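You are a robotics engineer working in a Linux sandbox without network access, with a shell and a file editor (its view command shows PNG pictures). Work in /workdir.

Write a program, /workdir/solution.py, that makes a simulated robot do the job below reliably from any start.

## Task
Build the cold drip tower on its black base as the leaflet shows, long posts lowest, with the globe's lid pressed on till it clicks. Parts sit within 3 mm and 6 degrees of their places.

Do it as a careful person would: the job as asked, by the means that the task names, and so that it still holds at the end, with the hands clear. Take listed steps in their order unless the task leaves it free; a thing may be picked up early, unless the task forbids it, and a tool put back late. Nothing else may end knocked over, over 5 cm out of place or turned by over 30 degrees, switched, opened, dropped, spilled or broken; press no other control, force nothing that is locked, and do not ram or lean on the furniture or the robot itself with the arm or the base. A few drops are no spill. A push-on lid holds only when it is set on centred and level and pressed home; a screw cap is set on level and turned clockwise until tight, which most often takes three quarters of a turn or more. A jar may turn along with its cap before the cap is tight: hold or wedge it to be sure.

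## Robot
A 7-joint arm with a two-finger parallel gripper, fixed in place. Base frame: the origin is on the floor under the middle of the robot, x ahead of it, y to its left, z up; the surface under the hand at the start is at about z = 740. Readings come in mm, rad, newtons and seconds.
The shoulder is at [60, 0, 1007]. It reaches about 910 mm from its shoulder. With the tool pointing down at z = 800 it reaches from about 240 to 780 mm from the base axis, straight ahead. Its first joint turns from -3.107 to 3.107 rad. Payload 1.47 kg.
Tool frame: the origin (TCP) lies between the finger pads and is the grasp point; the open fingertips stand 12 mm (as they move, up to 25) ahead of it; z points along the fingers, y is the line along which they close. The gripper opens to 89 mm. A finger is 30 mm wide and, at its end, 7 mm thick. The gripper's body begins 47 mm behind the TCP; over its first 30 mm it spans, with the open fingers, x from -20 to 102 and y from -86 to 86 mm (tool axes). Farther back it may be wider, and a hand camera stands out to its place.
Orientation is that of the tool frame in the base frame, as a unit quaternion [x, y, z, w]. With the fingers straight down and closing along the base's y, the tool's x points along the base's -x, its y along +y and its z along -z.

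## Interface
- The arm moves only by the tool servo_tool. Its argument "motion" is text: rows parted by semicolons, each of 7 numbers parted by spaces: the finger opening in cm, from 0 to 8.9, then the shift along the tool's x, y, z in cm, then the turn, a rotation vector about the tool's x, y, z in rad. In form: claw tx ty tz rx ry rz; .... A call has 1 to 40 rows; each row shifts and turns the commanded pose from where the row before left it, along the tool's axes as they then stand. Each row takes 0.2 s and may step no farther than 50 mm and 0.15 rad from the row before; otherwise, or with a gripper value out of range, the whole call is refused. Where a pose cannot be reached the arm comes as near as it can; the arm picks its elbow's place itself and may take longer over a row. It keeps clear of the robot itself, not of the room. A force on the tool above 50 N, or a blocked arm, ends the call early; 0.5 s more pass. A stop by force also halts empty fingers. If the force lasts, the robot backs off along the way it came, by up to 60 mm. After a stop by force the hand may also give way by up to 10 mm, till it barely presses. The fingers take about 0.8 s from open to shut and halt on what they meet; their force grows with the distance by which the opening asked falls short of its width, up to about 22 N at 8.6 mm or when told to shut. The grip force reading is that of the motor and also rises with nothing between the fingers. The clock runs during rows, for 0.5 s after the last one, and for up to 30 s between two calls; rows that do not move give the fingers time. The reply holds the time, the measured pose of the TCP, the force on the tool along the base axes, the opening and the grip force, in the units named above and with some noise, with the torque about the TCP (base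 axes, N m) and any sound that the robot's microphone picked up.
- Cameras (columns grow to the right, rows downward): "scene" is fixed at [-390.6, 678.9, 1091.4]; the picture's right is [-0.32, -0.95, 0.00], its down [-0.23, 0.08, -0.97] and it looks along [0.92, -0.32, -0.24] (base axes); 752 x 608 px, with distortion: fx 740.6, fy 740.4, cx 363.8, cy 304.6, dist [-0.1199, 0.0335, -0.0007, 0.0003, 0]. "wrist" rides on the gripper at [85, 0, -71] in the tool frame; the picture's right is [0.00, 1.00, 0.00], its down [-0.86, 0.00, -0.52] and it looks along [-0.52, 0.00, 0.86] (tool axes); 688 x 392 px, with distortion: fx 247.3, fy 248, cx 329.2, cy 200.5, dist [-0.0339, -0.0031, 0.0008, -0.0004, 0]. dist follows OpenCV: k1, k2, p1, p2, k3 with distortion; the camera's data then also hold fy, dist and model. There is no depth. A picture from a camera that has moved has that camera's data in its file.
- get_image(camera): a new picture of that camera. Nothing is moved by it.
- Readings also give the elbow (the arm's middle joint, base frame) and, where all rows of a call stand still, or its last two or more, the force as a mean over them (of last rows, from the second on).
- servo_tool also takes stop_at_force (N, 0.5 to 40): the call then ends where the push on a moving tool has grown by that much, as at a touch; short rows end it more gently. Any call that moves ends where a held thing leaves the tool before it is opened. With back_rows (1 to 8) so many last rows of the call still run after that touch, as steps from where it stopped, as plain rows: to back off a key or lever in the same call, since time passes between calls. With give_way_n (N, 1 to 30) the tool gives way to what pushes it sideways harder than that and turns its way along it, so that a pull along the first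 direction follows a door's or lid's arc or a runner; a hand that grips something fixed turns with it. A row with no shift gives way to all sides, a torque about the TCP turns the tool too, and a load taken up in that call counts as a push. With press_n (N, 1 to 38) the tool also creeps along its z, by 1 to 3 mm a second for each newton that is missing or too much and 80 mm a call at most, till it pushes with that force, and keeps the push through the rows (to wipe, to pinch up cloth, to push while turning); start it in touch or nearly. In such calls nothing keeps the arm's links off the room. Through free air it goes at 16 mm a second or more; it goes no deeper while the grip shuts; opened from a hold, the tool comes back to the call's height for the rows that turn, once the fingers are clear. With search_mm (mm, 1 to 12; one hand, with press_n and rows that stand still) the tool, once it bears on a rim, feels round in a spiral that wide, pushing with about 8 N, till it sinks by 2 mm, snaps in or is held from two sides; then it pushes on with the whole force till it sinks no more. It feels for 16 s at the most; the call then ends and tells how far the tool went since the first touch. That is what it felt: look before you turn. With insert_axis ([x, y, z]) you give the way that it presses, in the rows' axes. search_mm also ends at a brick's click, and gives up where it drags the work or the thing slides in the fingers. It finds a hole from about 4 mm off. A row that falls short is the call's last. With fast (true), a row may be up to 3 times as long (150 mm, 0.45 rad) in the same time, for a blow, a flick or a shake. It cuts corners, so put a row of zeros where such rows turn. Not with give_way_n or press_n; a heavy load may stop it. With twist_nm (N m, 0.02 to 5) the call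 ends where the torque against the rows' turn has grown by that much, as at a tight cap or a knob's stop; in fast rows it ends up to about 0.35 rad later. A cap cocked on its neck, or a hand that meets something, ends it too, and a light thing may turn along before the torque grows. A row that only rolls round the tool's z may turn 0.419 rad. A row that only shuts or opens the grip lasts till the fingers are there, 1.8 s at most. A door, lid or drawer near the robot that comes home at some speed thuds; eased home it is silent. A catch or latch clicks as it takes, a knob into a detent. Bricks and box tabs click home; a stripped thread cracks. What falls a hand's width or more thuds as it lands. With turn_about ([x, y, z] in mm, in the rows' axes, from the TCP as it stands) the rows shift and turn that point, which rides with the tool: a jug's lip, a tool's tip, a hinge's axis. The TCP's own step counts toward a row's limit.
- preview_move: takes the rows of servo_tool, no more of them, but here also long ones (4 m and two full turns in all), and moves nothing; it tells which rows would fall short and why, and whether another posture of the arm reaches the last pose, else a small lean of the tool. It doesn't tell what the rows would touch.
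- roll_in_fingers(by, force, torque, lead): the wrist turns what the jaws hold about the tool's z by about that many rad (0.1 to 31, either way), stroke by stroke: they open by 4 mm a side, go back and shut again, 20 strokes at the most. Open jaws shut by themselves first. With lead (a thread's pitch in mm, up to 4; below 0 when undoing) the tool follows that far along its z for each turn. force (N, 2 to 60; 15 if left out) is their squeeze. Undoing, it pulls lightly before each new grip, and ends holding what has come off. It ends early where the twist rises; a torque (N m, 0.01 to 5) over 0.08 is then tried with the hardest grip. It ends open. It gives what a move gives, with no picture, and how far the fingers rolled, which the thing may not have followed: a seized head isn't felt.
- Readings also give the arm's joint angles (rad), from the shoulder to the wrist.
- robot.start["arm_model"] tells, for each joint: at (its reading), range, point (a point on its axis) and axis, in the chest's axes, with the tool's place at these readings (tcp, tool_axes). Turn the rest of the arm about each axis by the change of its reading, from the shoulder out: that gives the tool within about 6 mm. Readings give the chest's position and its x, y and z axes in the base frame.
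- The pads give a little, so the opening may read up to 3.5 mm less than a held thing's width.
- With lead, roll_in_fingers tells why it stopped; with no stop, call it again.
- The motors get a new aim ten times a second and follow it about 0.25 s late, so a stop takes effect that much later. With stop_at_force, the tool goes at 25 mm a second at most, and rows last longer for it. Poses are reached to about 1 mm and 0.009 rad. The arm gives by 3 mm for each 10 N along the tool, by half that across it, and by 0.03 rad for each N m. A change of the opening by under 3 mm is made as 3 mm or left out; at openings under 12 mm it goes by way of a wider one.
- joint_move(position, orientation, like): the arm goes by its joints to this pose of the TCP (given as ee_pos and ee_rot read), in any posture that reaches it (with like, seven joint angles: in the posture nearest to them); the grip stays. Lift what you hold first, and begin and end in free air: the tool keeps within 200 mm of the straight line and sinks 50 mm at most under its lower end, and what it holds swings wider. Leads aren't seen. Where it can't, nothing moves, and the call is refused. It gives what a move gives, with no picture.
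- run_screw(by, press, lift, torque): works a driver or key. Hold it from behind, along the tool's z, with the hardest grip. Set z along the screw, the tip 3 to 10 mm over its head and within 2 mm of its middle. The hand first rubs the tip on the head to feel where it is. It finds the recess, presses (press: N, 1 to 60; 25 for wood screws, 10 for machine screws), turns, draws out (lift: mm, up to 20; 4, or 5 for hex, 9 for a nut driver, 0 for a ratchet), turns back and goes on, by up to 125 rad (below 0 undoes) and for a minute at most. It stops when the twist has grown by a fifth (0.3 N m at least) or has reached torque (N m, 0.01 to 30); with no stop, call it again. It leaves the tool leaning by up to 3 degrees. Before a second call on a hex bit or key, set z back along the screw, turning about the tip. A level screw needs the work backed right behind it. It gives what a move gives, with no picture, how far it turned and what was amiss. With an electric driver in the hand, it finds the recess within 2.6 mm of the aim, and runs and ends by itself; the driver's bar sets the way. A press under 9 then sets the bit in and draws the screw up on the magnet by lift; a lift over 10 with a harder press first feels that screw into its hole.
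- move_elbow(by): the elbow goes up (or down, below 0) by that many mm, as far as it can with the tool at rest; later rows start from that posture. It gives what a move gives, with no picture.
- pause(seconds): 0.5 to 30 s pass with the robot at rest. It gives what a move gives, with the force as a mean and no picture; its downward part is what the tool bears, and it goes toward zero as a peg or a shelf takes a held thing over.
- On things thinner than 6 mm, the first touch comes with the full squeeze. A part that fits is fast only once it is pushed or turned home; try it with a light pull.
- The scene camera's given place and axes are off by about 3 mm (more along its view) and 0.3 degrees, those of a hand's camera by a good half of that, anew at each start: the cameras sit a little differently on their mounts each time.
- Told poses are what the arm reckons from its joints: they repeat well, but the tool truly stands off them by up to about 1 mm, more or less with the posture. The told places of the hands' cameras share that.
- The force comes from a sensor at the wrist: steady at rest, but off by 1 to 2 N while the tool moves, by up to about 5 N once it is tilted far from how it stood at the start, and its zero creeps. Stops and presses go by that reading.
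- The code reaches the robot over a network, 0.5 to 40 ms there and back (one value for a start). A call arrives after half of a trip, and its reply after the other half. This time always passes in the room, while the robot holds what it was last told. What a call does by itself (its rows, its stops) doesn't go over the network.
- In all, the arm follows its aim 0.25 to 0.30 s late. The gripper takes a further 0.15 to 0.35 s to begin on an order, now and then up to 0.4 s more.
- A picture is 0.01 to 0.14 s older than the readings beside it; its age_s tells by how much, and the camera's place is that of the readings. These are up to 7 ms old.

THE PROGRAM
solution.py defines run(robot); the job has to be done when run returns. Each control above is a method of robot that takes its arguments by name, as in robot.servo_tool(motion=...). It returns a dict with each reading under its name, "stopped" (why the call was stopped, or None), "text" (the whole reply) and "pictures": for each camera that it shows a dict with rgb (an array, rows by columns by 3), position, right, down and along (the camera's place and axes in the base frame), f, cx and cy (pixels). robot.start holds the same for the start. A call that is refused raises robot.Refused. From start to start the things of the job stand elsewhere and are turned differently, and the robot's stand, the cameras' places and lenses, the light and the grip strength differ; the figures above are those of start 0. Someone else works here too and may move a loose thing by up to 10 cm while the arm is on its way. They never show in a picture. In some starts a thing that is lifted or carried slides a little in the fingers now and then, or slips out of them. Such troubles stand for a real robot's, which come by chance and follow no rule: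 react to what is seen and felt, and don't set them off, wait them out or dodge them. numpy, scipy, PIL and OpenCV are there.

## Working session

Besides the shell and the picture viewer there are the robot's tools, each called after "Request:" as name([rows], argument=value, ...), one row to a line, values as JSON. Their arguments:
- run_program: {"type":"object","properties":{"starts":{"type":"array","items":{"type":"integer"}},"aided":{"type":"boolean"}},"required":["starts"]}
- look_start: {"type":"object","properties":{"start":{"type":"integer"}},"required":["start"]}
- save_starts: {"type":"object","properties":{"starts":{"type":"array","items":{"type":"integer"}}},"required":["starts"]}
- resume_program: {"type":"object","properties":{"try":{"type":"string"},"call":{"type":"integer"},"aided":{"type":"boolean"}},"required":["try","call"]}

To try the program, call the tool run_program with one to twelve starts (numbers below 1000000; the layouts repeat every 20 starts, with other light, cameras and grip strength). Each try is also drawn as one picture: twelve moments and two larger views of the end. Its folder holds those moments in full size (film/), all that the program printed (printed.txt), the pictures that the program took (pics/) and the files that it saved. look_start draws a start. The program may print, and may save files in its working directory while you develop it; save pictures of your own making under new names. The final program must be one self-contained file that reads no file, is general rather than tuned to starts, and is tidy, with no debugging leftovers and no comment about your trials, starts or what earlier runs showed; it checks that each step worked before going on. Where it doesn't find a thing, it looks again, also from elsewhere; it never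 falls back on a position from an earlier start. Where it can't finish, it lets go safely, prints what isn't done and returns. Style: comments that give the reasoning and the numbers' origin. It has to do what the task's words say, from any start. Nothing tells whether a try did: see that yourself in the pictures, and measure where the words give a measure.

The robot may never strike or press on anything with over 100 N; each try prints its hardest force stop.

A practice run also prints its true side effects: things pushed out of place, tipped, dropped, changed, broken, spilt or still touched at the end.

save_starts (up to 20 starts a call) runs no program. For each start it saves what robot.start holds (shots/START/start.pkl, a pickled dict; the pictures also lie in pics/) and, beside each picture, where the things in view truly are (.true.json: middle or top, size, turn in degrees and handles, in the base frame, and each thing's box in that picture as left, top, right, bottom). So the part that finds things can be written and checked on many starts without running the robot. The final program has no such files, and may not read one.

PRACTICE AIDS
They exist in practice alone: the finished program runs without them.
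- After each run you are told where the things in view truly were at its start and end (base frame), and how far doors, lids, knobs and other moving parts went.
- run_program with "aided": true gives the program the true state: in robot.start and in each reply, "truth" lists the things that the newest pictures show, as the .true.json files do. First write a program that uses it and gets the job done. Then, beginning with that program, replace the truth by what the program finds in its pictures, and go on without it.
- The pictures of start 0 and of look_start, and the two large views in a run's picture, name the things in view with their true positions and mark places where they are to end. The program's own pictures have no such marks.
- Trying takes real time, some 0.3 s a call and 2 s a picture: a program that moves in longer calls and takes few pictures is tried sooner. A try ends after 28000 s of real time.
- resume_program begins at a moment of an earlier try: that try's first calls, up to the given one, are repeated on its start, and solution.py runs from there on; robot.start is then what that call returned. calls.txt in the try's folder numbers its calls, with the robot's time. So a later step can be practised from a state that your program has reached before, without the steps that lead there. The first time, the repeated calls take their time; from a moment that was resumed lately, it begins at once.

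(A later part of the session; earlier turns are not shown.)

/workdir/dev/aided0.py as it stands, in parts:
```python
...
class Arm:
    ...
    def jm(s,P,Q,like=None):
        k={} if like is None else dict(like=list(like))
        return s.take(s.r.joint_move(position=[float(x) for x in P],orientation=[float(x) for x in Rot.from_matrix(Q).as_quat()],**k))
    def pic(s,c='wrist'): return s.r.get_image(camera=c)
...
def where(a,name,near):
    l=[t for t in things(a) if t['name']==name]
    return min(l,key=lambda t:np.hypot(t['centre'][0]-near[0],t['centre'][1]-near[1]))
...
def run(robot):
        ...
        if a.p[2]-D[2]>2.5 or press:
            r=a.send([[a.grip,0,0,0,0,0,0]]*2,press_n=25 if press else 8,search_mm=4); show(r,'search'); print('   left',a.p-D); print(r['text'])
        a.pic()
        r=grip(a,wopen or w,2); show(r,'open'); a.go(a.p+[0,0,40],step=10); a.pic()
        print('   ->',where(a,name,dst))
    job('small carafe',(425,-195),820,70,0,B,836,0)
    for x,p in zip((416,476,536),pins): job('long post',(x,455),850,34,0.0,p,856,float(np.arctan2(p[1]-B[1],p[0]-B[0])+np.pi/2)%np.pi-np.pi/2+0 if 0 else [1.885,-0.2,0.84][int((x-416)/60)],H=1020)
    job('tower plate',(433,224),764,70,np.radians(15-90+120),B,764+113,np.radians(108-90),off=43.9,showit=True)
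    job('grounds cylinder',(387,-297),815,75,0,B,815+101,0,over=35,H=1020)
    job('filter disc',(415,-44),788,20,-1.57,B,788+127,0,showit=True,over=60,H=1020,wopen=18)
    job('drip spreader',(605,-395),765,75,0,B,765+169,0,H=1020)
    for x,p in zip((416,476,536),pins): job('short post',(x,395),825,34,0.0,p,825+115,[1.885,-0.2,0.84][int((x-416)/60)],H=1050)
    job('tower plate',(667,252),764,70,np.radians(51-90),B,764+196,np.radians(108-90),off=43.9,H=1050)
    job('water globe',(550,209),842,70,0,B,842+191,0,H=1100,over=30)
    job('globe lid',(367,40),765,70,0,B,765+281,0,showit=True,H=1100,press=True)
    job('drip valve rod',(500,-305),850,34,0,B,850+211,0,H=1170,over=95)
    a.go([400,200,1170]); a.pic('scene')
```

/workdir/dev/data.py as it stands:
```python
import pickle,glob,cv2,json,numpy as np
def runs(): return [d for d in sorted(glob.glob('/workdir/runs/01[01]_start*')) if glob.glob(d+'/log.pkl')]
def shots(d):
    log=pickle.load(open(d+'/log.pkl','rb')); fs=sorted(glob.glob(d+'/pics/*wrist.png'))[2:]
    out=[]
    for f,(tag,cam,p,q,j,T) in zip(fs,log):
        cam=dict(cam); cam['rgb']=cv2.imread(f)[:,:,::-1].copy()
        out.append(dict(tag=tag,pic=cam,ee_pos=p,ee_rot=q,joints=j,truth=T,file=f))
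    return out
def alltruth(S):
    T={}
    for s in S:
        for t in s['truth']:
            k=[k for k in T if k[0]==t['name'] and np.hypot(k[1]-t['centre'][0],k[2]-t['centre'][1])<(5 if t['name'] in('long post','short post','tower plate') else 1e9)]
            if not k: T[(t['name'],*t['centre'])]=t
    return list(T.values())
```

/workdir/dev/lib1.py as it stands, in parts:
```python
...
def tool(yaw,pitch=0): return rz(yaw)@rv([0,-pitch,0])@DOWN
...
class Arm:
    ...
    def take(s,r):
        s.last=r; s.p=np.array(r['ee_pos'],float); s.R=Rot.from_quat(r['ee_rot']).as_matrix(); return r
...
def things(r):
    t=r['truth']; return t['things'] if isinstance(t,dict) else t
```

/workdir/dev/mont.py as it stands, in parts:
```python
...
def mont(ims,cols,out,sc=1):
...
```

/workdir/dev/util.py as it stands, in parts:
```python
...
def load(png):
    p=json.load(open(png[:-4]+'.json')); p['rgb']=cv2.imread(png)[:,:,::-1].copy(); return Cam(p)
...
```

```bash
mkdir -p /workdir/src && cd /workdir && cat > src/00_head.py <<'E'
"""Builds the cold drip tower in the leaflet's order.

The parts are found by their colours in the wrist camera's pictures and measured by fitting their
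outlines. For each part a grasp is chosen that is in reach and clear of all else, both where the part
stands and at the tower. Each part is set down by touch and then checked by its depth and by sight.
Lengths are in mm, angles in rad and forces in N.
"""
import copy

import cv2
import numpy as np
from scipy import ndimage, signal
from scipy.spatial.transform import Rotation

BENCH = 740.0                              # height of the bench top, from the task
SHOULDER = np.array([60.0, 0.0, 1007.0])   # from the task
UP = np.array([0.0, 0.0, 1.0])


class Trouble(Exception):
    """A step did not work out; the text says what was seen or felt."""


def unit(v):
    return v / np.maximum(np.linalg.norm(v, axis=-1, keepdims=True), 1e-9)


def turn(vector):
    return Rotation.from_rotvec(vector).as_matrix()


def turn_z(angle):
    return turn(np.multiply.outer(angle, UP))


def turn_between(a, b):
    """The shortest turn that takes direction a to direction b, as a rotation vector."""
    axis = np.cross(a, b)
    size = np.linalg.norm(axis)
    return axis / size * np.arctan2(size, a @ b) if size > 1e-9 else np.array([np.pi * (a @ b < 0), 0, 0])


def wrap(angle, period=2 * np.pi):
    return (angle + period / 2) % period - period / 2


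def ramp(x, zero, one):
    return np.clip((x - zero) / (one - zero), 0, 1)


def level(angle):
    """The level direction at this angle from the x axis."""
    return np.stack([np.cos(angle), np.sin(angle), np.zeros_like(angle, float)], -1)


def flat_gap(a, b):
    return float(np.hypot(a[0] - b[0], a[1] - b[1]))


E
cat > src/10_parts.py <<'E'
# ------------------------------------------------------------------------------------------ the parts

class Shape:
    """A turned solid. Its cut lists (radius, height) corners, out from the middle of the foot, up the
    outside and back in. A detail is a further (cut, stuff) that stands at each of the three post places."""

    PAD, CELL = 40.0, 0.5

    def __init__(self, stuff, cut, detail=None):
        self.stuff = stuff
        self.cut = np.array(cut, float)
        self.radius, self.height = self.cut.max(0)
        self.pieces = [(self.cut, stuff, np.zeros(3))]
        if detail:
            self.pieces += [(np.array(detail[0], float), detail[1], place) for place in POST_PLACES]
        # A table of the signed distance over radius and height serves for sight lines and for clearances.
        grid = np.stack(np.meshgrid(np.arange(0, self.radius + self.PAD, self.CELL),
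                                    np.arange(-self.PAD, self.height + self.PAD, self.CELL), indexing='ij'), -1)
        distance = np.full(grid.shape[:2], np.inf)
        inside = np.zeros(grid.shape[:2], bool)
        for a, b in zip(self.cut, np.roll(self.cut, -1, 0)):
            if (a[0] == 0 and b[0] == 0) or (a == b).all():
                continue
            share = np.clip((grid - a) @ (b - a) / ((b - a) @ (b - a)), 0, 1)
            distance = np.minimum(distance, np.linalg.norm(grid - a - share[..., None] * (b - a), axis=-1))
            if a[1] != b[1]:
                crossing = a[0] + (grid[..., 1] - a[1]) * (b[0] - a[0]) / (b[1] - a[1])
                inside ^= ((a[1] > grid[..., 1]) != (b[1] > grid[..., 1])) & (crossing > grid[..., 0])
        self.table = np.where(inside, -distance, distance).astype(np.float32)

    def distance(self, points):
        """Signed distance of points given in the shape's own axes; far ones come out as PAD or more."""
        i = np.hypot(points[..., 0], points[..., 1]) / self.CELL + 0.5
        j = (points[..., 2] + self.PAD) / self.CELL + 0.5
        return self.table[np.minimum(i, self.table.shape[0] - 1).astype(int),
                          np.clip(j, 0, self.table.shape[1] - 1).astype(int)]

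    def skin(self, step):
        """Points about a step apart all over the surface."""
        rings = []
        for a, b in zip(self.cut[:-1], self.cut[1:]):
            for radius, height in np.linspace(a, b, int(np.linalg.norm(b - a) / step) + 2)[:-1]:
                angles = np.linspace(0, 2 * np.pi, int(2 * np.pi * radius / step) + 1, endpoint=False)
                rings.append(radius * level(angles + height) + height * UP)
        return np.concatenate(rings)


class Block:
    """A box that stands on the middle of its foot."""

    stuff = 'wood'

    def __init__(self, length, width, height):
        self.half = np.array([length, width, height]) / 2
        self.radius, self.height = np.hypot(length, width) / 2, height

    def distance(self, points):
        over = np.abs(points - self.half[2] * UP) - self.half
        return np.linalg.norm(np.maximum(over, 0), axis=-1) + np.minimum(over.max(-1), 0)


def post_cut(body, length):
    return [(0, 0), (9, 0), (9, body), (4, body), (4, length - 1), (3, length), (0, length)]


# All sizes were measured on the parts of the kit. Hollows that no finger enters are left filled.
POST_PLACES = 56 * level(np.radians([0, 120, 240]))
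SHAPES = {
    'base': Shape('black', [(0, 0), (80, 0), (80, 16), (0, 16)], ([(4, 16), (4, 27), (3, 28), (0, 28)], 'brass')),
    'carafe': Shape('glass', [(0, 0), (31, 0), (33.5, 8), (32.5, 36), (21.8, 54), (21.8, 74), (0, 74)]),
    'long post': Shape('brass', post_cut(96, 119)),
    'short post': Shape('brass', post_cut(70, 82)),
    'plate': Shape('walnut', [(22.5, 0), (71, 0), (71, 12), (22.5, 12), (22.5, 0)],
                   ([(8, 12), (4.5, 12), (4.5, 0)], None)),
    'cylinder': Shape('glass', [(0, 0), (4, 0), (4, 6), (21.5, 12), (21.5, 28), (27, 28), (27, 74),
                                (24.5, 74), (24.5, 31), (0, 31)]),
    'disc': Shape('steel', [(0, 0), (23, 0), (23, 3), (3, 3), (3, 23), (5.9, 23), (5.9, 35), (0, 35)]),
    'spreader': Shape('copper', [(0, 0), (22.5, 0), (22.5, 6), (27.7, 6), (27.7, 16), (0, 16)]),
    'globe': Shape('glass', [(0, 0), (4, 0), (4, 6), (21.5, 6), (21.5, 17), (33, 30), (37, 46), (32, 66),
                             (23.6, 76), (23.6, 96), (0, 96)]),
    'lid': Shape('walnut', [(4, 0), (21, 0), (21, 6), (25.6, 6), (25.6, 18), (4, 18), (4, 0)]),
    'rod': Shape('brass', [(0, 0), (3, 0), (3, 82), (9, 82), (9, 96), (0, 96)]),
    'rod stand': Shape('wood', [(0, 0), (16, 0), (16, 8), (9, 8), (9, 48), (0, 48)]),
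    'post board': Block(170, 110, 10),
    'rack': Block(190, 85, 30),
    'leaflet': Block(440, 10, 310),
}


class Thing:
    """A shape at a place: foot is the middle of its foot, and the columns of axes are its own axes."""

    def __init__(self, kind, foot, axes=None):
        self.kind, self.shape = kind, SHAPES[kind]
        self.foot = np.array(foot, float)
        self.axes = np.eye(3) if axes is None else np.array(axes, float)

    @property
    def axis(self):
        return self.axes[:, 2]

    @property
    def middle(self):
        return self.foot + self.axis * self.shape.height / 2

    @property
    def tilt(self):
        return float(np.arccos(np.clip(self.axis[2], -1, 1)))

    @property
    def yaw(self):
        return float(np.arctan2(self.axes[1, 0], self.axes[0, 0]))

    @property
    def span(self):
        """Radius of a ball round the middle that holds all of the thing."""
        return float(np.hypot(self.shape.radius, self.shape.height / 2))

    def place(self, points):
        return self.foot + points @ self.axes.T

    def distance(self, points):
        return self.shape.distance((points - self.foot) @ self.axes)

    def shift(self, step):
        """Moves by step[:3] and turns about the middle by step[3:]."""
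        middle = self.middle + step[:3]
        self.axes = turn(step[3:]) @ self.axes
        self.foot = middle - self.axis * self.shape.height / 2

    def copy(self):
        return Thing(self.kind, self.foot, self.axes)


# ------------------------------------------------------------------------------------------- the hand

def fingertip(opening):
    """How far the fingertips stand ahead of the TCP; the fingers swing on links 54.7 mm long."""
    return float(np.sqrt(54.7 ** 2 - (opening / 2 - 9.5) ** 2) - 29.4)


def hand_blocks(opening):
    """The hand as blocks of 2 x 2 x 2 corners in tool axes, the two fingers' four blocks each coming first.
    Each is given by its x range and by (inner y, outer y, z) at its front and at its back."""
    half, tip = opening / 2, fingertip(opening)
    elbow_y, elbow_z = np.interp(opening, [0, 18, 50, 89], [51, 59, 73, 86]), tip - np.interp(opening, [0, 18, 50, 89], [60, 63, 73, 78])
    finger = [(-15, 15, (half, half + 7, tip), (half, half + 7, tip - 11)),
              (-15, 15, (half, half + 13, tip - 11), (half, half + 13, tip - 38)),
              (-17, 17, (half + 1, half + 20, tip - 38), (half + 1, half + 24, tip - 52)),
              (-17, 17, (half + 4, half + 24, tip - 45), (30, elbow_y, elbow_z))]
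    finger += [(x0, x1, (-a[0], -a[1], a[2]), (-b[0], -b[1], b[2])) for x0, x1, a, b in finger]
    rest = [(-20, 20, (-elbow_y, elbow_y, min(elbow_z, -47)), (-60, 60, -100)),   # the links' roots
            (-26, 26, (-53, 53, -47), (-53, 53, -90)),                             # the body
            (-38, 38, (-53, 53, -90), (-45, 45, -175)),
            (-56, -30, (-15, 15, -78), (-15, 15, -120)),                           # its connector
            (77, 112, (-14, 14, -60), (-14, 14, -100)),                            # the camera
            (30, 100, (-14, 14, -95), (-14, 14, -150))]                            # and its bracket
    return np.array([[[[(x, end[side], end[2]) for side in (0, 1)] for end in (front, back)] for x in (x0, x1)]
                     for x0, x1, front, back in finger + rest], float)


def block_skin(corners, step):
    """Points about a step apart on the faces of one such block."""
    points = corners
    for axis in range(3):
        low, high = np.take(points, 0, axis), np.take(points, 1, axis)
        points = np.linspace(low, high, int(np.linalg.norm(high - low, axis=-1).max() / step) + 2, axis=axis)
    outer = np.ones(points.shape[:3], bool)
    outer[1:-1, 1:-1, 1:-1] = False
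    return points[outer]


E
cat > src/20_see.py <<'E'
# ------------------------------------------------------------------------------------------- pictures

class Camera:
    """What all pictures of one camera share: how it truly sits on its mount, and its view of the bench wood."""

    def __init__(self):
        self.offset = np.zeros(6)   # shift and turn from the told place, in the camera's own axes
        self.wood = None

    def wood_colour(self, logs):
        """The log colour of the bench wood. The tint holds for a whole run, the brightness does not."""
        logs = logs[::3, ::3].reshape(-1, 3)
        tint = np.c_[logs[:, 0] - logs[:, 1], logs[:, 1] - logs[:, 2]]
        middle, spread = ((0.19, 0.55), (0.16, 0.32)) if self.wood is None else (-np.diff(self.wood), (0.04, 0.07))
        wood = logs[(np.abs(tint - middle) < spread).all(1) & (logs[:, 1] > np.log(70))]
        if len(wood) < 0.05 * len(logs):
            return np.log([170.0, 145.0, 98.0]) if self.wood is None else self.wood
        colour = np.median(wood, 0)
        return colour if self.wood is None else self.wood + np.mean(colour - self.wood)


class View:
    """One picture, with its colours taken relative to the bench wood so that the light drops out."""

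    def __init__(self, picture, camera, hand=None):
        self.camera = camera
        self.told_place = np.array(picture['position'], float)
        self.told_axes = Rotation.from_matrix(np.array([picture['right'], picture['down'], picture['along']]).T).as_matrix()
        self.focal = np.array([picture['f'], picture.get('fy', picture['f'])])
        self.centre = np.array([picture['cx'], picture['cy']])
        self.dist = np.array(picture.get('dist', [0] * 5), float)
        self.size = np.array(picture['rgb'].shape[1::-1])
        self.offset = None

        rgb = cv2.GaussianBlur(picture['rgb'].astype(np.float32), (0, 0), 0.7) + 4
        self.wood = camera.wood_colour(np.log(rgb))
        rgb /= np.exp(self.wood).astype(np.float32)
        # Edges are sought in mixes that are linear in the colour, so that blur does not shift them. Each mix
        # is scaled by about twice what the wood's own grain gives: redness, warmth, lightness.
        self.mixes = rgb @ np.array([[1 / 0.03, -1.35 / 0.03, 0.35 / 0.03], [0, 1 / 0.08, -1 / 0.08],
                                     [0.33 / 0.15] * 3], np.float32).T
        # In log colours grey lies at a warmth of -0.31 from the wood, and redness is 0 for both of them.
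        logs = np.log(rgb)
        light, warm = logs[..., 1], logs[..., 1] - logs[..., 2]
        red = logs[..., 0] - logs[..., 1] - 0.35 * warm
        grey = ramp(warm, -0.1, -0.2) * ramp(np.abs(red), 0.08, 0.04)
        stuffs = {'glass': ramp(red, -0.02, -0.06) * ramp(warm, 0.2, 0.1) * ramp(light, -1.1, -0.8),
                  'walnut': ramp(red, 0.04, 0.1) * ramp(red, 0.34, 0.26) * ramp(light, -0.05, -0.25),
                  'copper': ramp(red, 0.16, 0.3),
                  'brass': ramp(warm, 0.18, 0.36) * ramp(red, 0.16, 0.08),
                  'steel': grey * ramp(light, -0.75, -0.55),
                  'black': grey * ramp(light, -0.35, -0.55),
                  'wood': ramp(np.abs(red), 0.06, 0.035) * ramp(np.abs(warm), 0.17, 0.1) * ramp(light, -0.9, -0.6)}
        self.stuffs = {name: (255 * share).astype(np.uint8) for name, share in stuffs.items()}
        self.open = np.full(light.shape, 255, np.uint8)   # where the hand is not in the way
        if hand is not None:
            self.mask_hand(*hand)

    def mask_hand(self, tcp, tool, opening):
        for corners in hand_blocks(opening)[:10]:
            pixels, ahead = self.project(tcp + block_skin(corners, 8) @ tool.T, margin=-300)
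            if ahead.sum() > 2:
                cv2.fillConvexPoly(self.open, cv2.convexHull(pixels[ahead].astype(np.int32)), 0)
        self.open = cv2.erode(self.open, np.ones((9, 9), np.uint8))

    def pose(self):
        """The camera's place and axes with its mount's error taken out."""
        if self.offset is not self.camera.offset:
            self.offset = self.camera.offset
            self.corrected = (self.told_place + self.told_axes @ self.offset[:3], self.told_axes @ turn(self.offset[3:]))
        return self.corrected

    def project(self, points, margin=2):
        """The pixels of points, and which of them fall in the picture."""
        place, axes = self.pose()
        local = ((points - place) @ axes).astype(np.float32)
        depth = np.maximum(local[..., 2], 1e-3)
        x, y = np.clip(local[..., 0] / depth, -3, 3), np.clip(local[..., 1] / depth, -3, 3)
        k1, k2, p1, p2, k3 = self.dist.tolist()
        r2 = x * x + y * y
        gain = 1 + r2 * (k1 + r2 * (k2 + r2 * k3))
        u = (x * gain + 2 * p1 * x * y + p2 * (r2 + 2 * x * x)) * float(self.focal[0]) + float(self.centre[0])
        v = (y * gain + p1 * (r2 + 2 * y * y) + 2 * p2 * x * y) * float(self.focal[1]) + float(self.centre[1])
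        # Far off the axis the lens model folds back into the picture, hence the bound on r2.
        seen = (r2 < 4) & (u > margin) & (v > margin) & (u < self.size[0] - 1 - margin) & (v < self.size[1] - 1 - margin)
        return np.stack([u, v], -1), seen

    def look_up(self, layer, points):
        """A layer's values at points, and which of the points are in open view."""
        pixels, seen = self.project(points)
        return sample(layer, pixels), seen & (sample(self.open, pixels) > 200)

    def silhouette(self, thing):
        """Where in the picture a turned thing is."""
        mask = np.zeros(self.open.shape, np.uint8)
        cut = thing.shape.cut
        rings = cut[:, None, :1] * level(np.linspace(0, 2 * np.pi, 24, endpoint=False)) + cut[:, None, 1:] * UP
        pixels, seen = self.project(thing.place(rings), margin=-300)
        for i in np.flatnonzero(seen[:-1].all(1) & seen[1:].all(1)):
            cv2.fillConvexPoly(mask, cv2.convexHull((pixels[i:i + 2].reshape(-1, 2) * 8).astype(np.int32)), 1, shift=3)
        if cut[0, 0] > 10 and seen.all():   # what shows through a plate's hole
            ends = [cv2.fillConvexPoly(np.zeros_like(mask), (pixels[i] * 8).astype(np.int32), 1, shift=3) for i in (0, -2)]
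            mask &= ~(ends[0] & ends[1]) & 1
        return mask.astype(bool)


def sample(layer, pixels):
    """Bilinear samples of a picture at an array of pixels of any shape."""
    flat = pixels.reshape(-1, 2)
    padded = np.zeros(((len(flat) // 1024 + 1) * 1024, 2), np.float32)
    padded[:len(flat)] = flat
    values = cv2.remap(layer, padded.reshape(-1, 1024, 2), None, cv2.INTER_LINEAR, borderMode=cv2.BORDER_REPLICATE)
    return values.reshape((-1,) + layer.shape[2:])[:len(flat)].reshape(pixels.shape[:-1] + layer.shape[2:])


# ----------------------------------------------------------------------------------- fitting outlines

def cut_outline(cut, eye, step):
    """Edge points of one turned piece as seen from eye, in its own axes: the points, the edge's direction,
    the way out of the solid, and whether the edge is a border against the background or only a crease."""
    runs = np.diff(cut, axis=0)
    normals = unit(runs[:, ::-1] * [1, -1])
    away, bearing = max(np.hypot(eye[0], eye[1]), 1e-6), np.arctan2(eye[1], eye[0])
    found = []
    for (radius, height), before, after in zip(cut[1:-1], normals[:-1], normals[1:]):
        bend = before[0] * after[1] - before[1] * after[0]
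        if radius == 0 or bend <= 0:
            continue
        out = level(np.linspace(0, 2 * np.pi, max(10, int(2 * np.pi * radius / step)), endpoint=False))
        facing = [n[0] * (out @ eye - radius) + n[1] * (eye[2] - height) > 0 for n in (before, after)]
        border = facing[0] != facing[1]
        keep = border | (facing[0] & facing[1] & (bend > 0.9))
        both = before + after
        found.append((radius * out[keep] + height * UP, np.cross(UP, out[keep]), both[0] * out[keep] + both[1] * UP, border[keep]))
    for start, run, normal in zip(cut, runs, normals):
        if normal[0] < 0.05:
            continue
        cosine = (start[0] - normal[1] * (eye[2] - start[1]) / normal[0]) / away
        count = int(np.linalg.norm(run) / step)
        if abs(cosine) < 1 and count:
            radii, heights = (start + (np.arange(count)[:, None] + 0.5) / count * run).T
            for out in level(bearing + np.array([1, -1]) * np.arccos(cosine)):
                found.append((np.outer(radii, out) + np.outer(heights, UP), np.tile(run[0] * out + run[1] * UP, (count, 1)),
                              np.tile(normal[0] * out + normal[1] * UP, (count, 1)), np.ones(count, bool)))
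    return [np.concatenate(column) for column in zip(*found)] if found else None


def hidden(points, eye, things):
    """Which of the points lie behind one of the things."""
    lengths = np.linalg.norm(eye - points, axis=1)
    ways = (eye - points) / lengths[:, None]
    blocked = np.zeros(len(points), bool)
    for thing in things:
        nearest = np.einsum('ij,ij->i', thing.middle - points, ways)
        inside = thing.span ** 2 - np.sum((thing.middle - points) ** 2, 1) + nearest ** 2
        rays = np.flatnonzero((inside > 0) & (nearest > -thing.span) & ~blocked)
        if len(rays):
            chord = np.sqrt(inside[rays])
            along = np.linspace(np.maximum(nearest[rays] - chord, 1), np.clip(nearest[rays] + chord, 1, lengths[rays]), 40, axis=1)
            blocked[rays] = thing.distance(points[rays, None] + along[..., None] * ways[rays, None]).min(1) < -0.3
    return blocked


class Edges:
    """For one thing in one view: the points of its outline, and the picture's edges across each of them."""

    def __init__(self, thing, view, others, reach):
        eye = view.pose()[0]
        scale = np.linalg.norm(thing.middle - eye) / view.focal[0]
        blockers = [thing] + [other for other in others if other is not thing and other.shape.stuff != 'glass']
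        parts = []
        for cut, stuff, place in thing.shape.pieces:
            found = cut_outline(cut, (eye - thing.foot) @ thing.axes - place, max(3.5 * scale, 2.0))
            if found is not None:
                parts.append(self.search(thing, view, stuff, thing.place(found[0] + place), found[1] @ thing.axes.T,
                                         found[2] @ thing.axes.T, found[3], blockers, reach))
        self.points, self.across, self.pixel, self.offsets, self.strengths = (np.concatenate(c) for c in zip(*parts))

    @staticmethod
    def search(thing, view, stuff, points, along, outward, border, blockers, reach):
        eye, axes = view.pose()
        sight = points - eye
        across = unit(np.cross(along, sight))
        across *= np.sign(np.einsum('ij,ij->i', across, outward))[:, None]
        keep = view.look_up(view.open, points)[1]
        keep[keep] = ~hidden(points[keep] + 0.6 * (across + unit(outward))[keep], eye, blockers)
        points, across, sight, border = points[keep], across[keep], sight[keep], border[keep]
        # Half-pixel steps across the edge, each the mean of three samples along it.
        pixel = (sight @ axes[:, 2]) / view.focal[0]
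        steps = np.arange(-2 * reach - 5, 2 * reach + 6) / 2
        lines = points[:, None] + steps[:, None] * (pixel[:, None] * across)[:, None]
        beside = (pixel[:, None] * unit(np.cross(sight, across)))[:, None]
        pixels = view.project(np.stack([lines - 1.2 * beside, lines, lines + 1.2 * beside]))[0]
        mixes = sample(view.mixes, pixels).mean(0)
        change = mixes[:, 4:] - mixes[:, :-4]
        if stuff == 'glass':
            # Glass makes whatever lies behind it greener, so only a rise in redness outward counts in full.
            change[..., 0] *= np.where(border[:, None] & (change[..., 0] < 0), 0.3, 1.3)
        slope = np.linalg.norm(change, axis=-1)[:, 2:-2]
        before, here, after = slope[:, :-2], slope[:, 1:-1], slope[:, 2:]
        peak = (here > before) & (here >= after) & (sample(view.open, pixels[1])[:, 5:-5] > 200)
        offsets = steps[5:-5] + 0.25 * peak * (before - after) / np.minimum(before - 2 * here + after, -1e-6)
        strengths = peak * here ** 3 / (here ** 3 + 1.0)
        if stuff in view.stuffs:
            # An edge counts for more where the part's own colour ends at it.
            share = sample(view.stuffs[stuff], pixels).mean(0) / 255
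            ends = np.clip(0.45 + 0.55 * (share[:, :-10] - share[:, 10:]) + 0.2 * share[:, :-10], 0.1, 1)
            strengths *= np.where(border[:, None], ends, 0.3)
        else:
            strengths *= 0.6
        return points, across, pixel, offsets, strengths

    def rates(self, pivot):
        """How many pixels each point moves across its edge for a shift, and for a turn about the pivot."""
        return np.c_[self.across, np.cross(self.points - pivot, self.across)] / self.pixel[:, None]

    def pull(self, moved, window):
        """Each point's miss to the edges within about a window of it, and how sure that is."""
        miss = self.offsets - moved[:, None]
        weights = self.strengths * np.exp(-0.5 * (miss / window) ** 2)
        total = weights.sum(1)
        return (weights * miss).sum(1) / (total + 1e-9), np.minimum(total, 1)


def freedom(sideways=0.0, upward=0.0, tilt=0.0, yaw=0.0):
    """The motions that a fit may make, as columns scaled by how far off each is likely to be."""
    spreads = np.array([sideways, sideways, upward, tilt, tilt, yaw])
    return np.diag(spreads)[:, spreads > 0]


def fit(jobs, views, others, reaches=(8, 4, 3), mount=None):
    """Moves each (thing, freedom) of jobs so that its outline falls on the edges in the views. With mount,
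    a freedom too, the views' camera is corrected as well. Gives each thing's share of outline on an edge."""
    sizes = [free.shape[1] for _, free in jobs] + [0 if mount is None else mount.shape[1]]
    slots = np.split(np.arange(sum(sizes)), np.cumsum(sizes)[:-1])
    total = np.zeros(sum(sizes))
    for reach in reaches:
        terms = []
        for index, (thing, free) in enumerate(jobs):
            for view in views:
                if not view.project(thing.middle, margin=-40)[1]:
                    continue
                edges = Edges(thing, view, others, reach)
                rates = np.zeros((len(edges.points), len(total)))
                rates[:, slots[index]] = edges.rates(thing.middle) @ free
                if mount is not None:
                    eye, axes = view.pose()
                    rates[:, slots[-1]] = -edges.rates(eye) @ np.kron(np.eye(2), axes) @ mount
                terms.append((index, edges, rates))
        step = np.zeros(len(total))
        for window in np.geomspace(reach / 2, 0.8, 6):
            # Neighbouring points err together, so each counts as if it were good to 2 pixels only.
            normal, right = 4 * np.eye(len(total)), -4 * (total + step)
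            for _, edges, rates in terms:
                miss, sure = edges.pull(rates @ step, window)
                normal += (rates.T * sure) @ rates
                right += (rates.T * sure) @ miss
            step += np.linalg.solve(normal, right)
        total += step
        for (thing, free), slot in zip(jobs, slots):
            thing.shift(free @ step[slot])
        if mount is not None:
            views[0].camera.offset = views[0].camera.offset + mount @ step[slots[-1]]
    support = np.zeros((len(jobs), 2))
    for index, edges, rates in terms:
        support[index] += edges.pull(rates @ step, 1.0)[1].sum(), len(rates)
    return support[:, 0] / np.maximum(support[:, 1], 20)


E
cat > dev/build.sh <<'E'
#!/bin/sh
cd /workdir; cat src/[0-9]*.py > ${1:-dev/sol.py}
E
chmod +x dev/build.sh; dev/build.sh
cat > dev/tv.py <<'E'
import sys; sys.path.insert(0,'/workdir/dev')
from data import *; from sol import *; from mont import mont
np.set_printoptions(precision=2,suppress=True,linewidth=170)
NAMES={'tower base':'base','small carafe':'carafe','long post':'long post','short post':'short post','tower plate':'plate','grounds cylinder':'cylinder','filter disc':'disc','drip spreader':'spreader','water globe':'globe','globe lid':'lid','drip valve rod':'rod'}
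RC=np.array([[0,1,0],[-0.8572,0,-0.515],[-0.515,0,0.8572]])
def hand_of(p,w=88.8):
    R=Rotation.from_matrix(np.array([p['right'],p['down'],p['along']]).T@RC).as_matrix(); return np.array(p['position'])-R@[85,0,-71.],R,w
def mkviews(pics,cam=None,w=88.8):
    cam=cam or Camera()
    if cam.wood is None: cam.wood=np.median([View(p,cam).wood for p in pics[:3]],0)
    V=[View(p,cam,hand_of(p,w)) for p in pics]
    for v,p in zip(V,pics): v.rgb=p['rgb']
    return V
def thing_of(t):
    k=NAMES[t['name']]; H=SHAPES[k].height
    x=Thing(k,[t['centre'][0],t['centre'][1],t['foot_top_z'][0]],turn_z(np.radians(t['yaw']+90))); x.t=t; return x
def loadpic(f):
    p=json.load(open(f[:-4]+'.json')); p['rgb']=cv2.imread(f)[:,:,::-1].copy(); return p
def draw(v,things,others=None,sc=3,around=None,half=60):
    im=cv2.resize(v.rgb[:,:,::-1],None,fx=sc,fy=sc,interpolation=cv2.INTER_CUBIC).copy()
    cs,_=cv2.findContours(v.open,cv2.RETR_LIST,cv2.CHAIN_APPROX_SIMPLE); cv2.drawContours(im,[c*sc for c in cs],-1,(255,128,0),1)
    for t in things:
        if isinstance(t.shape,Block):
            c=np.array([[x,y,z] for x in(-1,1) for y in(-1,1) for z in(0,2)])*t.shape.half
            for i in range(8):
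                for j in range(i):
                    if bin(i^j).count('1')==1:
                        uv,ok=v.project(t.place(np.linspace(c[i],c[j],40)))
                        for p in uv[ok]: cv2.circle(im,tuple(((p+.5)*sc).astype(int).tolist()),1,(255,0,255),-1)
            continue
        if not v.project(t.middle,margin=-40)[1]: continue
        e=Edges(t,v,things if others is None else others,3); uv=v.project(e.points)[0]; s=e.pull(np.zeros(len(uv)),1.0)[1]
        for p,q in zip(uv,s): cv2.circle(im,tuple(((p+.5)*sc).astype(int).tolist()),1,(0,int(255*min(1,q*1.5)),int(255*(1-min(1,q*1.5)))),-1)
    if around is not None:
        u=((v.project(around)[0])*sc).astype(int); im=cv2.getRectSubPix(im,(2*half*sc,2*half*sc),(float(u[0]),float(u[1])))
    return im
E
cat > /tmp/t1.py <<'E'
from tv import *
import time
d=runs()[0]; S=shots(d); t0=time.time(); V=mkviews([s['pic'] for s in S]); print(time.time()-t0)
T=[thing_of(t) for t in alltruth(S[:3])]
jobs=[(t,freedom(3,0,0,0.1 if t.kind in('base','plate') else 0)) for t in T if t.shape.stuff!='glass']
t0=time.time(); print(fit(jobs,V,T,mount=freedom(1.5,1.5,.003,.003))); print(time.time()-t0, V[0].camera.offset*[1,1,1,57,57,57])
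for t in T:
    if t.shape.stuff=='glass': print(fit([(t,freedom(3))],V[:12],T))
for t in T: print(t.kind,t.middle-t.t['centre'],np.degrees(wrap(t.yaw-np.radians(t.t['yaw']+90))).round(1))
ims=[]
for k,n in zip(range(8,26,2),('base','carafe','cylinder','globe','disc','spreader','lid','rod','plate')):
    t=[t for t in T if t.kind==n][0]; ims.append(draw(V[k],T,sc=4,around=t.middle,half=65))
mont(ims,3,'/tmp/v/a.png')
E
cd dev; PYTHONPATH=. python3 /tmp/t1.py
```

```text
Traceback (most recent call last):
  File "/tmp/t1.py", line 1, in <module>
    from tv import *
  File "/workdir/dev/tv.py", line 2, in <module>
    from data import *; from sol import *; from mont import mont
    ^^^^^^^^^^^^^^^^^^
  File "/workdir/dev/data.py", line 1, in <module>
    import pickle,glob,cv2,json,numpy as np
ModuleNotFoundError: No module named 'cv2'
```

View /tmp/v/a.png

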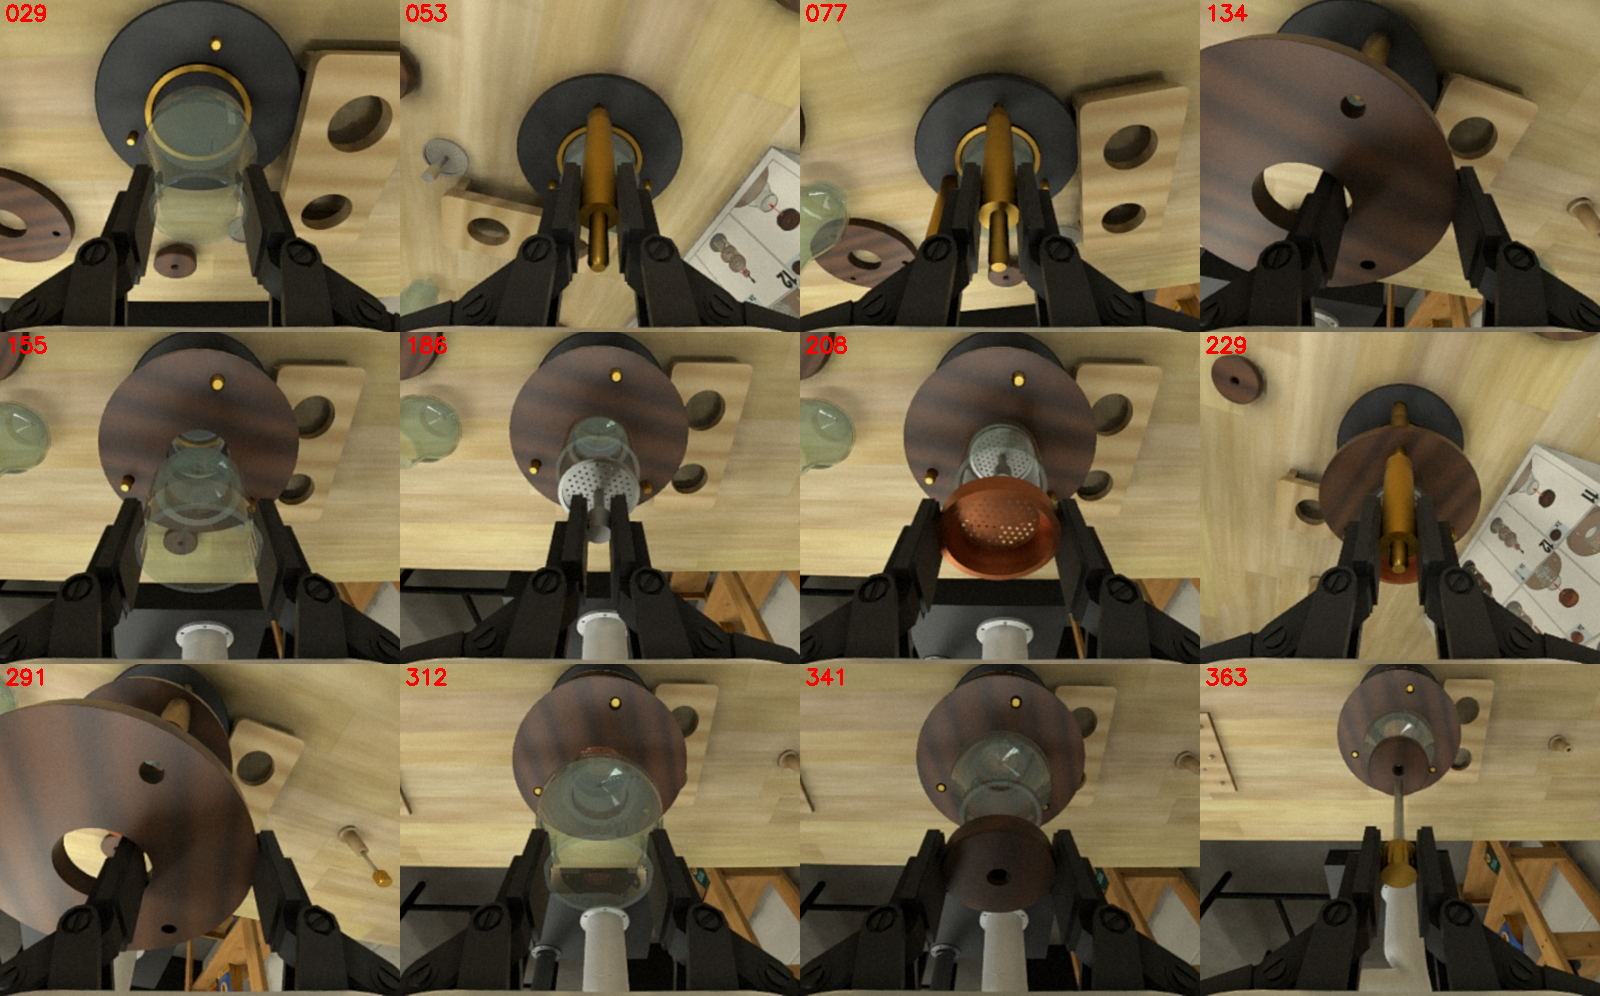

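```bash
cd /workdir/dev; cp /tmp/t1.py t1.py; rm /tmp/v/a.png; python3 t1.py
```

```text
0.6601088047027588
[0.56 0.79 0.74 0.71 0.64 0.65 0.65 0.65 0.63 0.4  0.66 0.32 0.53]
1.7747218608856201 [ 0.81 -1.46 -1.84 -0.33  0.13 -0.01]
[0.43]
[0.34]
[0.29]
base [ 0.6  -0.14 -6.  ] -0.6
carafe [ 0.16 -0.35  0.  ] 0.0
long post [-0.11  1.29  0.5 ] 0.0
long post [0.4  0.66 0.5 ] 0.0
long post [-0.09  0.94  0.5 ] 0.0
plate [0.37 0.89 0.  ] -0.2
short post [0.18 0.95 0.  ] 0.0
short post [-0.44  1.71  0.  ] 0.0
short post [0.1  0.63 0.  ] 0.0
plate [-0.05  0.68  0.  ] -0.3
cylinder [-0.55 -0.31  0.  ] 0.0
disc [ 0.49 -0.9   0.5 ] 0.0
spreader [0.23 0.41 0.  ] 0.0
globe [ 1.35 -1.12  0.  ] 0.0
rod [-0.29 -0.69  0.  ] 0.0
lid [0.52 0.2  0.  ] 0.0
```

View /tmp/v/a.png

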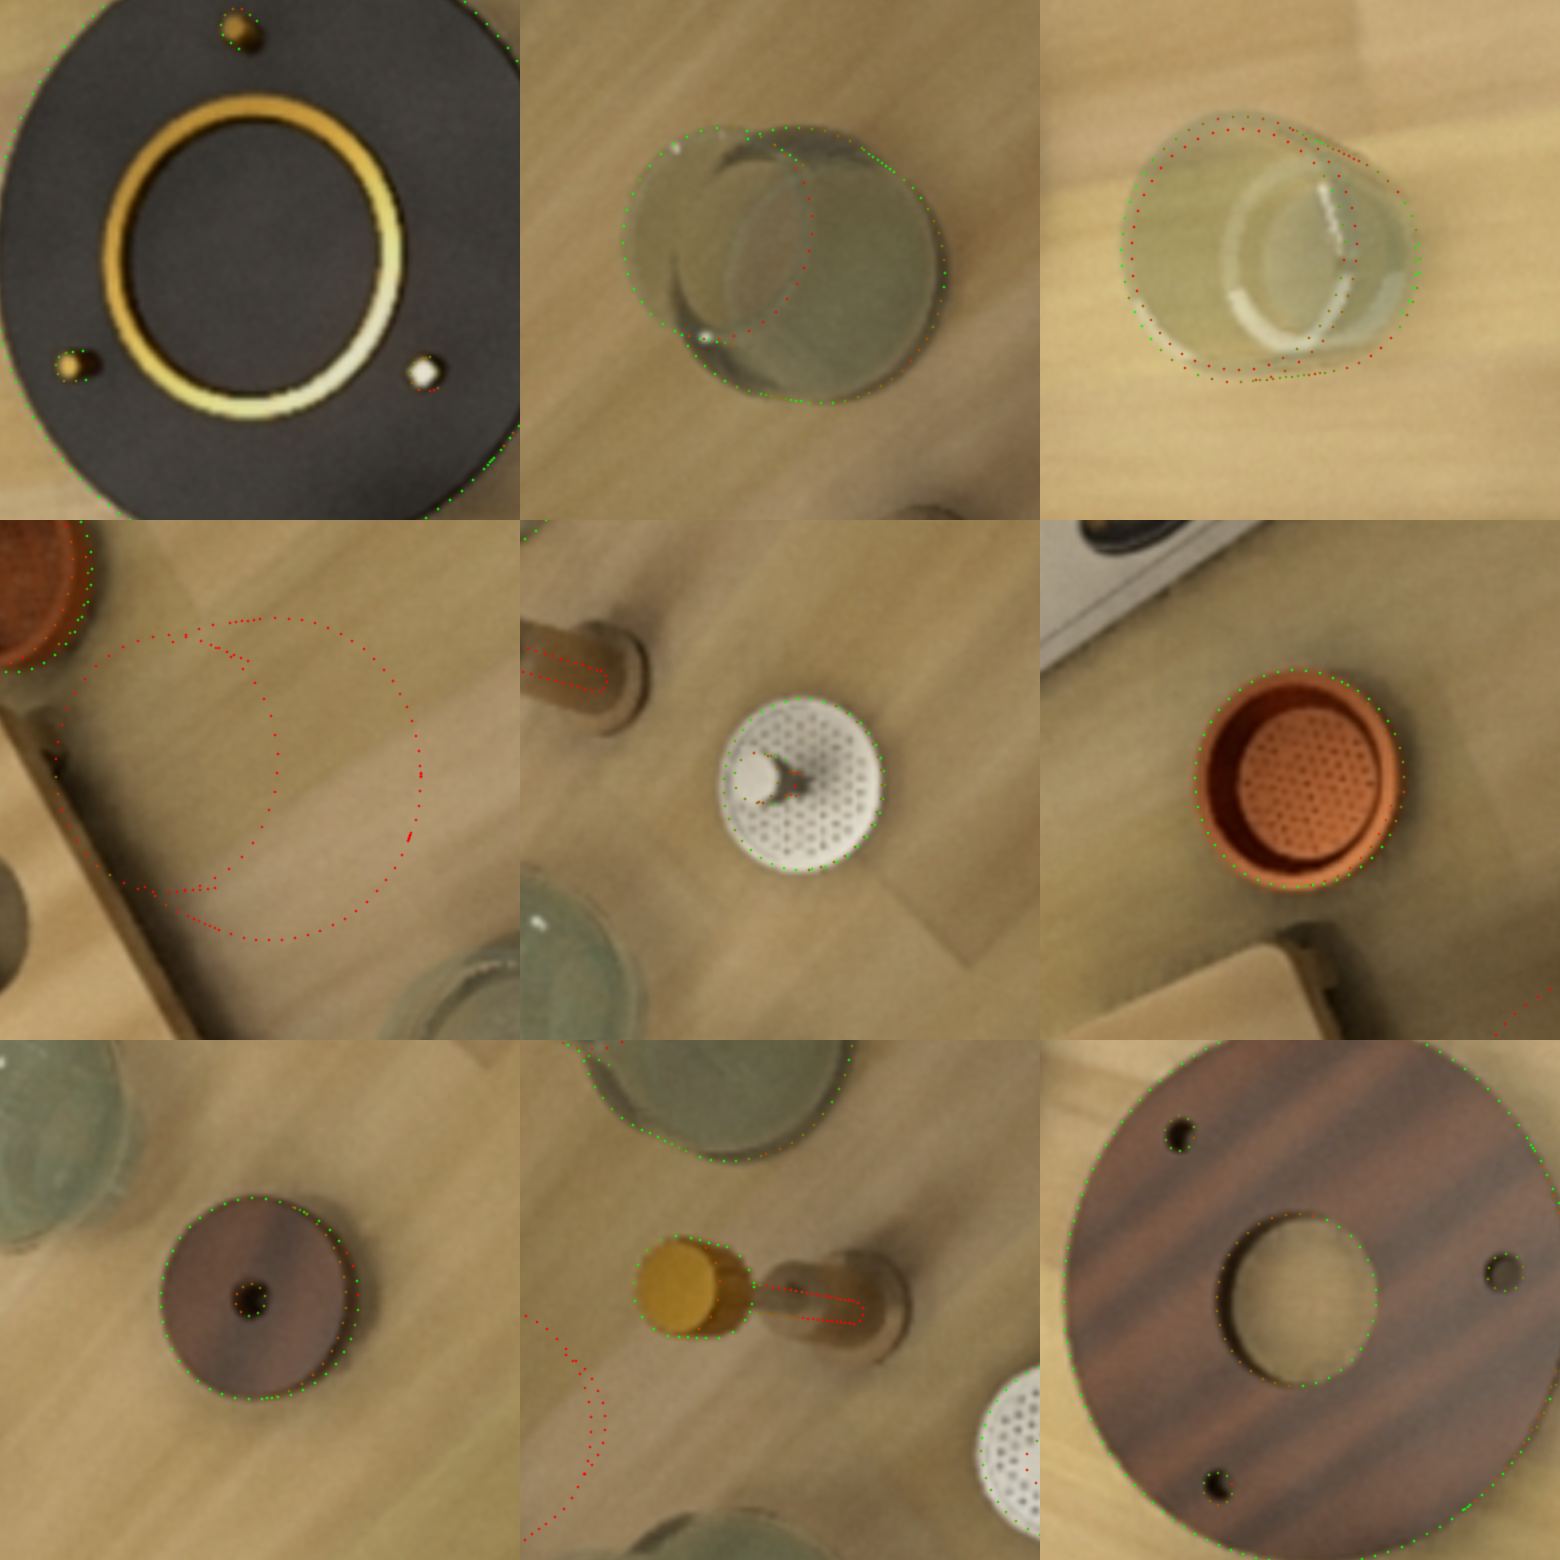

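```bash
cd /workdir/dev; cat > shapefit.py <<'E'
from tv import *
import sol,time
CUTS={k:s.cut.copy() for k,s in SHAPES.items() if isinstance(s,Shape)}
CUTS['globe']=np.array([(0,0),(4,0),(4,6),(21.5,6),(21.5,17),(28,23),(33,30),(36,38),(37,46),(35.5,56),(32,66),(23.6,76),(23.6,96),(0,96)],float)
CUTS['carafe']=np.array([(0,0),(31,0),(33.5,8),(33.5,22),(32.5,36),(27.5,45),(21.8,54),(21.8,74),(0,74)],float)
def setcut(k,c):
    s=SHAPES[k]; det=None
    if len(s.pieces)>1: det=(s.pieces[1][0],s.pieces[1][1])
    SHAPES[k]=Shape(s.stuff,c,det)
for k in('globe','carafe'): setcut(k,CUTS[k])
acc={}
for d in runs()[:19:2]+runs()[5:6]:
    S=shots(d); V=mkviews([s['pic'] for s in S]); cs=Camera(); sp=loadpic(d+'/pics/000_scene.png'); cs.wood=View(sp,cs).wood; VS=[View(sp,cs)]
    T=[thing_of(t) for t in alltruth(S[:8])]
    last={t['name']:t for s in S for t in s['truth']}
    T=[t for t in T if t.t['tilt']<3 and ('post' in t.kind or t.kind=='plate' or np.abs(np.array(last[t.t['name']]['centre'])-t.t['centre']).max()<3)]
    T+=[Thing('rod stand',[*t.foot[:2],740]) for t in T if t.kind=='rod']
    jobs=[(t,freedom(3,0,0,0.1 if t.kind in('base','plate') else 0)) for t in T if t.shape.stuff not in('glass','wood')]
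    fit(jobs,V,T,mount=freedom(1.5,1.5,.003,.003))
    fit([(t,freedom(3)) for t in T if t.shape.stuff in('glass','wood')],V,T)
    fit([(t,freedom()) for t,_ in jobs],VS,T,mount=freedom(3,4,.006,.006))
    for t in T:
        cut=t.shape.cut; n=len(cut); A,b=acc.setdefault(t.kind,[np.zeros((2*n,2*n)),np.zeros(2*n)])
        for v in V+VS*6:
            if not v.project(t.middle,margin=0)[1]: continue
            e=Edges(t,v,T,4); miss,sure=e.pull(np.zeros(len(e.points)),1.5)
            q=(e.points-t.foot)@t.axes; rh=np.c_[np.hypot(q[:,0],q[:,1]),q[:,2]]; out=unit(q*[1,1,0])@t.axes.T
            sh=np.clip(((rh[:,None]-cut[:-1])*np.diff(cut,axis=0)).sum(-1)/(np.diff(cut,axis=0)**2).sum(-1),0,1)
            ds=np.linalg.norm(rh[:,None]-cut[:-1]-sh[...,None]*np.diff(cut,axis=0),axis=-1); i=ds.argmin(1); ar=np.arange(len(i)); s=sh[ar,i]; sure=sure*(ds[ar,i]<.01)
            J=np.zeros((len(i),n,2)); g=np.c_[(out*e.across).sum(1),e.across@t.axis]/e.pixel[:,None]
            J[ar,i]+=g*(1-s)[:,None]; J[ar,i+1]+=g*s[:,None]; J=J.reshape(len(i),2*n)
            A+=(J.T*sure)@J; b+=(J.T*sure)@miss
    print(d[-3:],V[0].camera.offset*[1,1,1,57,57,57],cs.offset*[1,1,1,57,57,57])
for k,(A,b) in acc.items():
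    x=np.linalg.solve(A+30*np.eye(len(b)),b).reshape(-1,2); print(k,[tuple(c) for c in (SHAPES[k].cut+x).round(1).tolist()])
E
time python3 shapefit.py
```

```text
100 [ 0.81 -1.46 -1.84 -0.33  0.13 -0.01] [-2.44 -0.56 -5.64 -0.08  0.03  0.11]
102 [ 0.65 -0.04 -0.98 -0.29 -0.04  0.17] [-1.68 -1.5   0.77  0.21  0.15 -0.03]
104 [ 0.32 -0.67 -5.11 -0.09  0.06  0.16] [-2.02  1.15 -5.24 -0.11  0.22 -0.44]
106 [ 2.14 -1.59 -5.08 -0.05  0.2  -0.26] [-1.99  1.96 -1.4  -0.08 -0.27 -0.15]
108 [-0.18  0.43 -3.42 -0.23  0.03  0.07] [ 0.2  -1.68 -1.41  0.5  -0.08 -0.06]
110 [-1.   -0.29 -4.87 -0.21 -0.16 -0.11] [ 2.81 -0.06 -3.24 -0.23  0.33  0.09]
112 [ 1.39 -1.46 -2.37 -0.14 -0.28  0.06] [ 0.47  1.   -3.87  0.06  0.32 -0.01]
114 [ 1.35 -0.33  0.77 -0.1   0.   -0.04] [ 1.46  0.62 -3.18  0.09  0.14 -0.14]
116 [ 1.67  0.47 -0.61 -0.27  0.1   0.05] [-0.09  0.39 -3.86 -0.17 -0.07 -0.13]
119 [ 0.89  0.2  -1.4  -0.17  0.06 -0.18] [-1.17 -0.54 -2.8   0.05 -0.1  -0.27]
105 [-1.43  0.58  1.14 -0.08  0.19 -0.09] [-0.76 -1.31 -1.14 -0.17 -0.11  0.18]
base [(-0.0, 0.0), (79.5, 1.1), (79.8, 15.0), (-0.0, 16.0)]
carafe [(-0.0, 0.0), (31.4, 1.6), (33.0, 7.3), (33.2, 22.2), (32.9, 35.4), (27.2, 44.8), (21.7, 54.0), (21.9, 74.5), (0.0, 74.0)]
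long post [(-0.0, -0.0), (8.5, 0.2), (8.8, 96.0), (4.1, 96.0), (3.6, 117.5), (2.4, 118.8), (-0.0, 119.0)]
plate [(22.5, 0.0), (70.6, 0.1), (71.0, 11.9), (22.4, 11.9), (22.5, -0.0)]
short post [(-0.0, -0.0), (8.5, 0.4), (8.8, 70.0), (4.3, 70.0), (3.7, 80.1), (2.4, 81.4), (-0.0, 82.0)]
cylinder [(-0.0, 0.0), (3.4, 0.9), (3.8, 6.3), (21.1, 13.7), (21.3, 28.0), (25.9, 26.9), (27.0, 74.2), (24.7, 74.8), (24.5, 31.0), (0.0, 31.0)]
disc [(-0.0, 0.0), (22.7, 1.2), (23.3, 3.2), (3.1, 3.0), (3.1, 23.0), (5.6, 22.8), (5.9, 35.3), (0.0, 35.0)]
spreader [(0.0, 0.0), (23.4, 1.0), (22.5, 6.0), (27.0, 5.0), (27.9, 16.0), (0.0, 16.0)]
rod [(0.0, 0.0), (2.7, 0.0), (3.3, 82.0), (8.6, 81.8), (8.7, 95.7), (-0.0, 96.0)]
lid [(4.0, 0.0), (21.5, 0.8), (21.0, 6.0), (25.1, 5.3), (25.8, 17.6), (4.3, 18.0), (4.0, -0.0)]
rod stand [(-0.0, 0.0), (15.9, 0.8), (16.2, 7.4), (9.6, 8.0), (8.8, 47.3), (-0.0, 48.0)]
globe [(-0.0, 0.0), (3.7, 0.6), (4.0, 6.0), (20.3, 7.3), (21.4, 17.1), (27.4, 23.5), (32.3, 30.4), (35.6, 38.2), (36.9, 46.1), (35.8, 56.2), (32.2, 65.8), (23.4, 76.0), (23.7, 96.3), (0.0, 96.0)]
real	0m48.461s
user	0m47.393s
sys	0m0.673s
```

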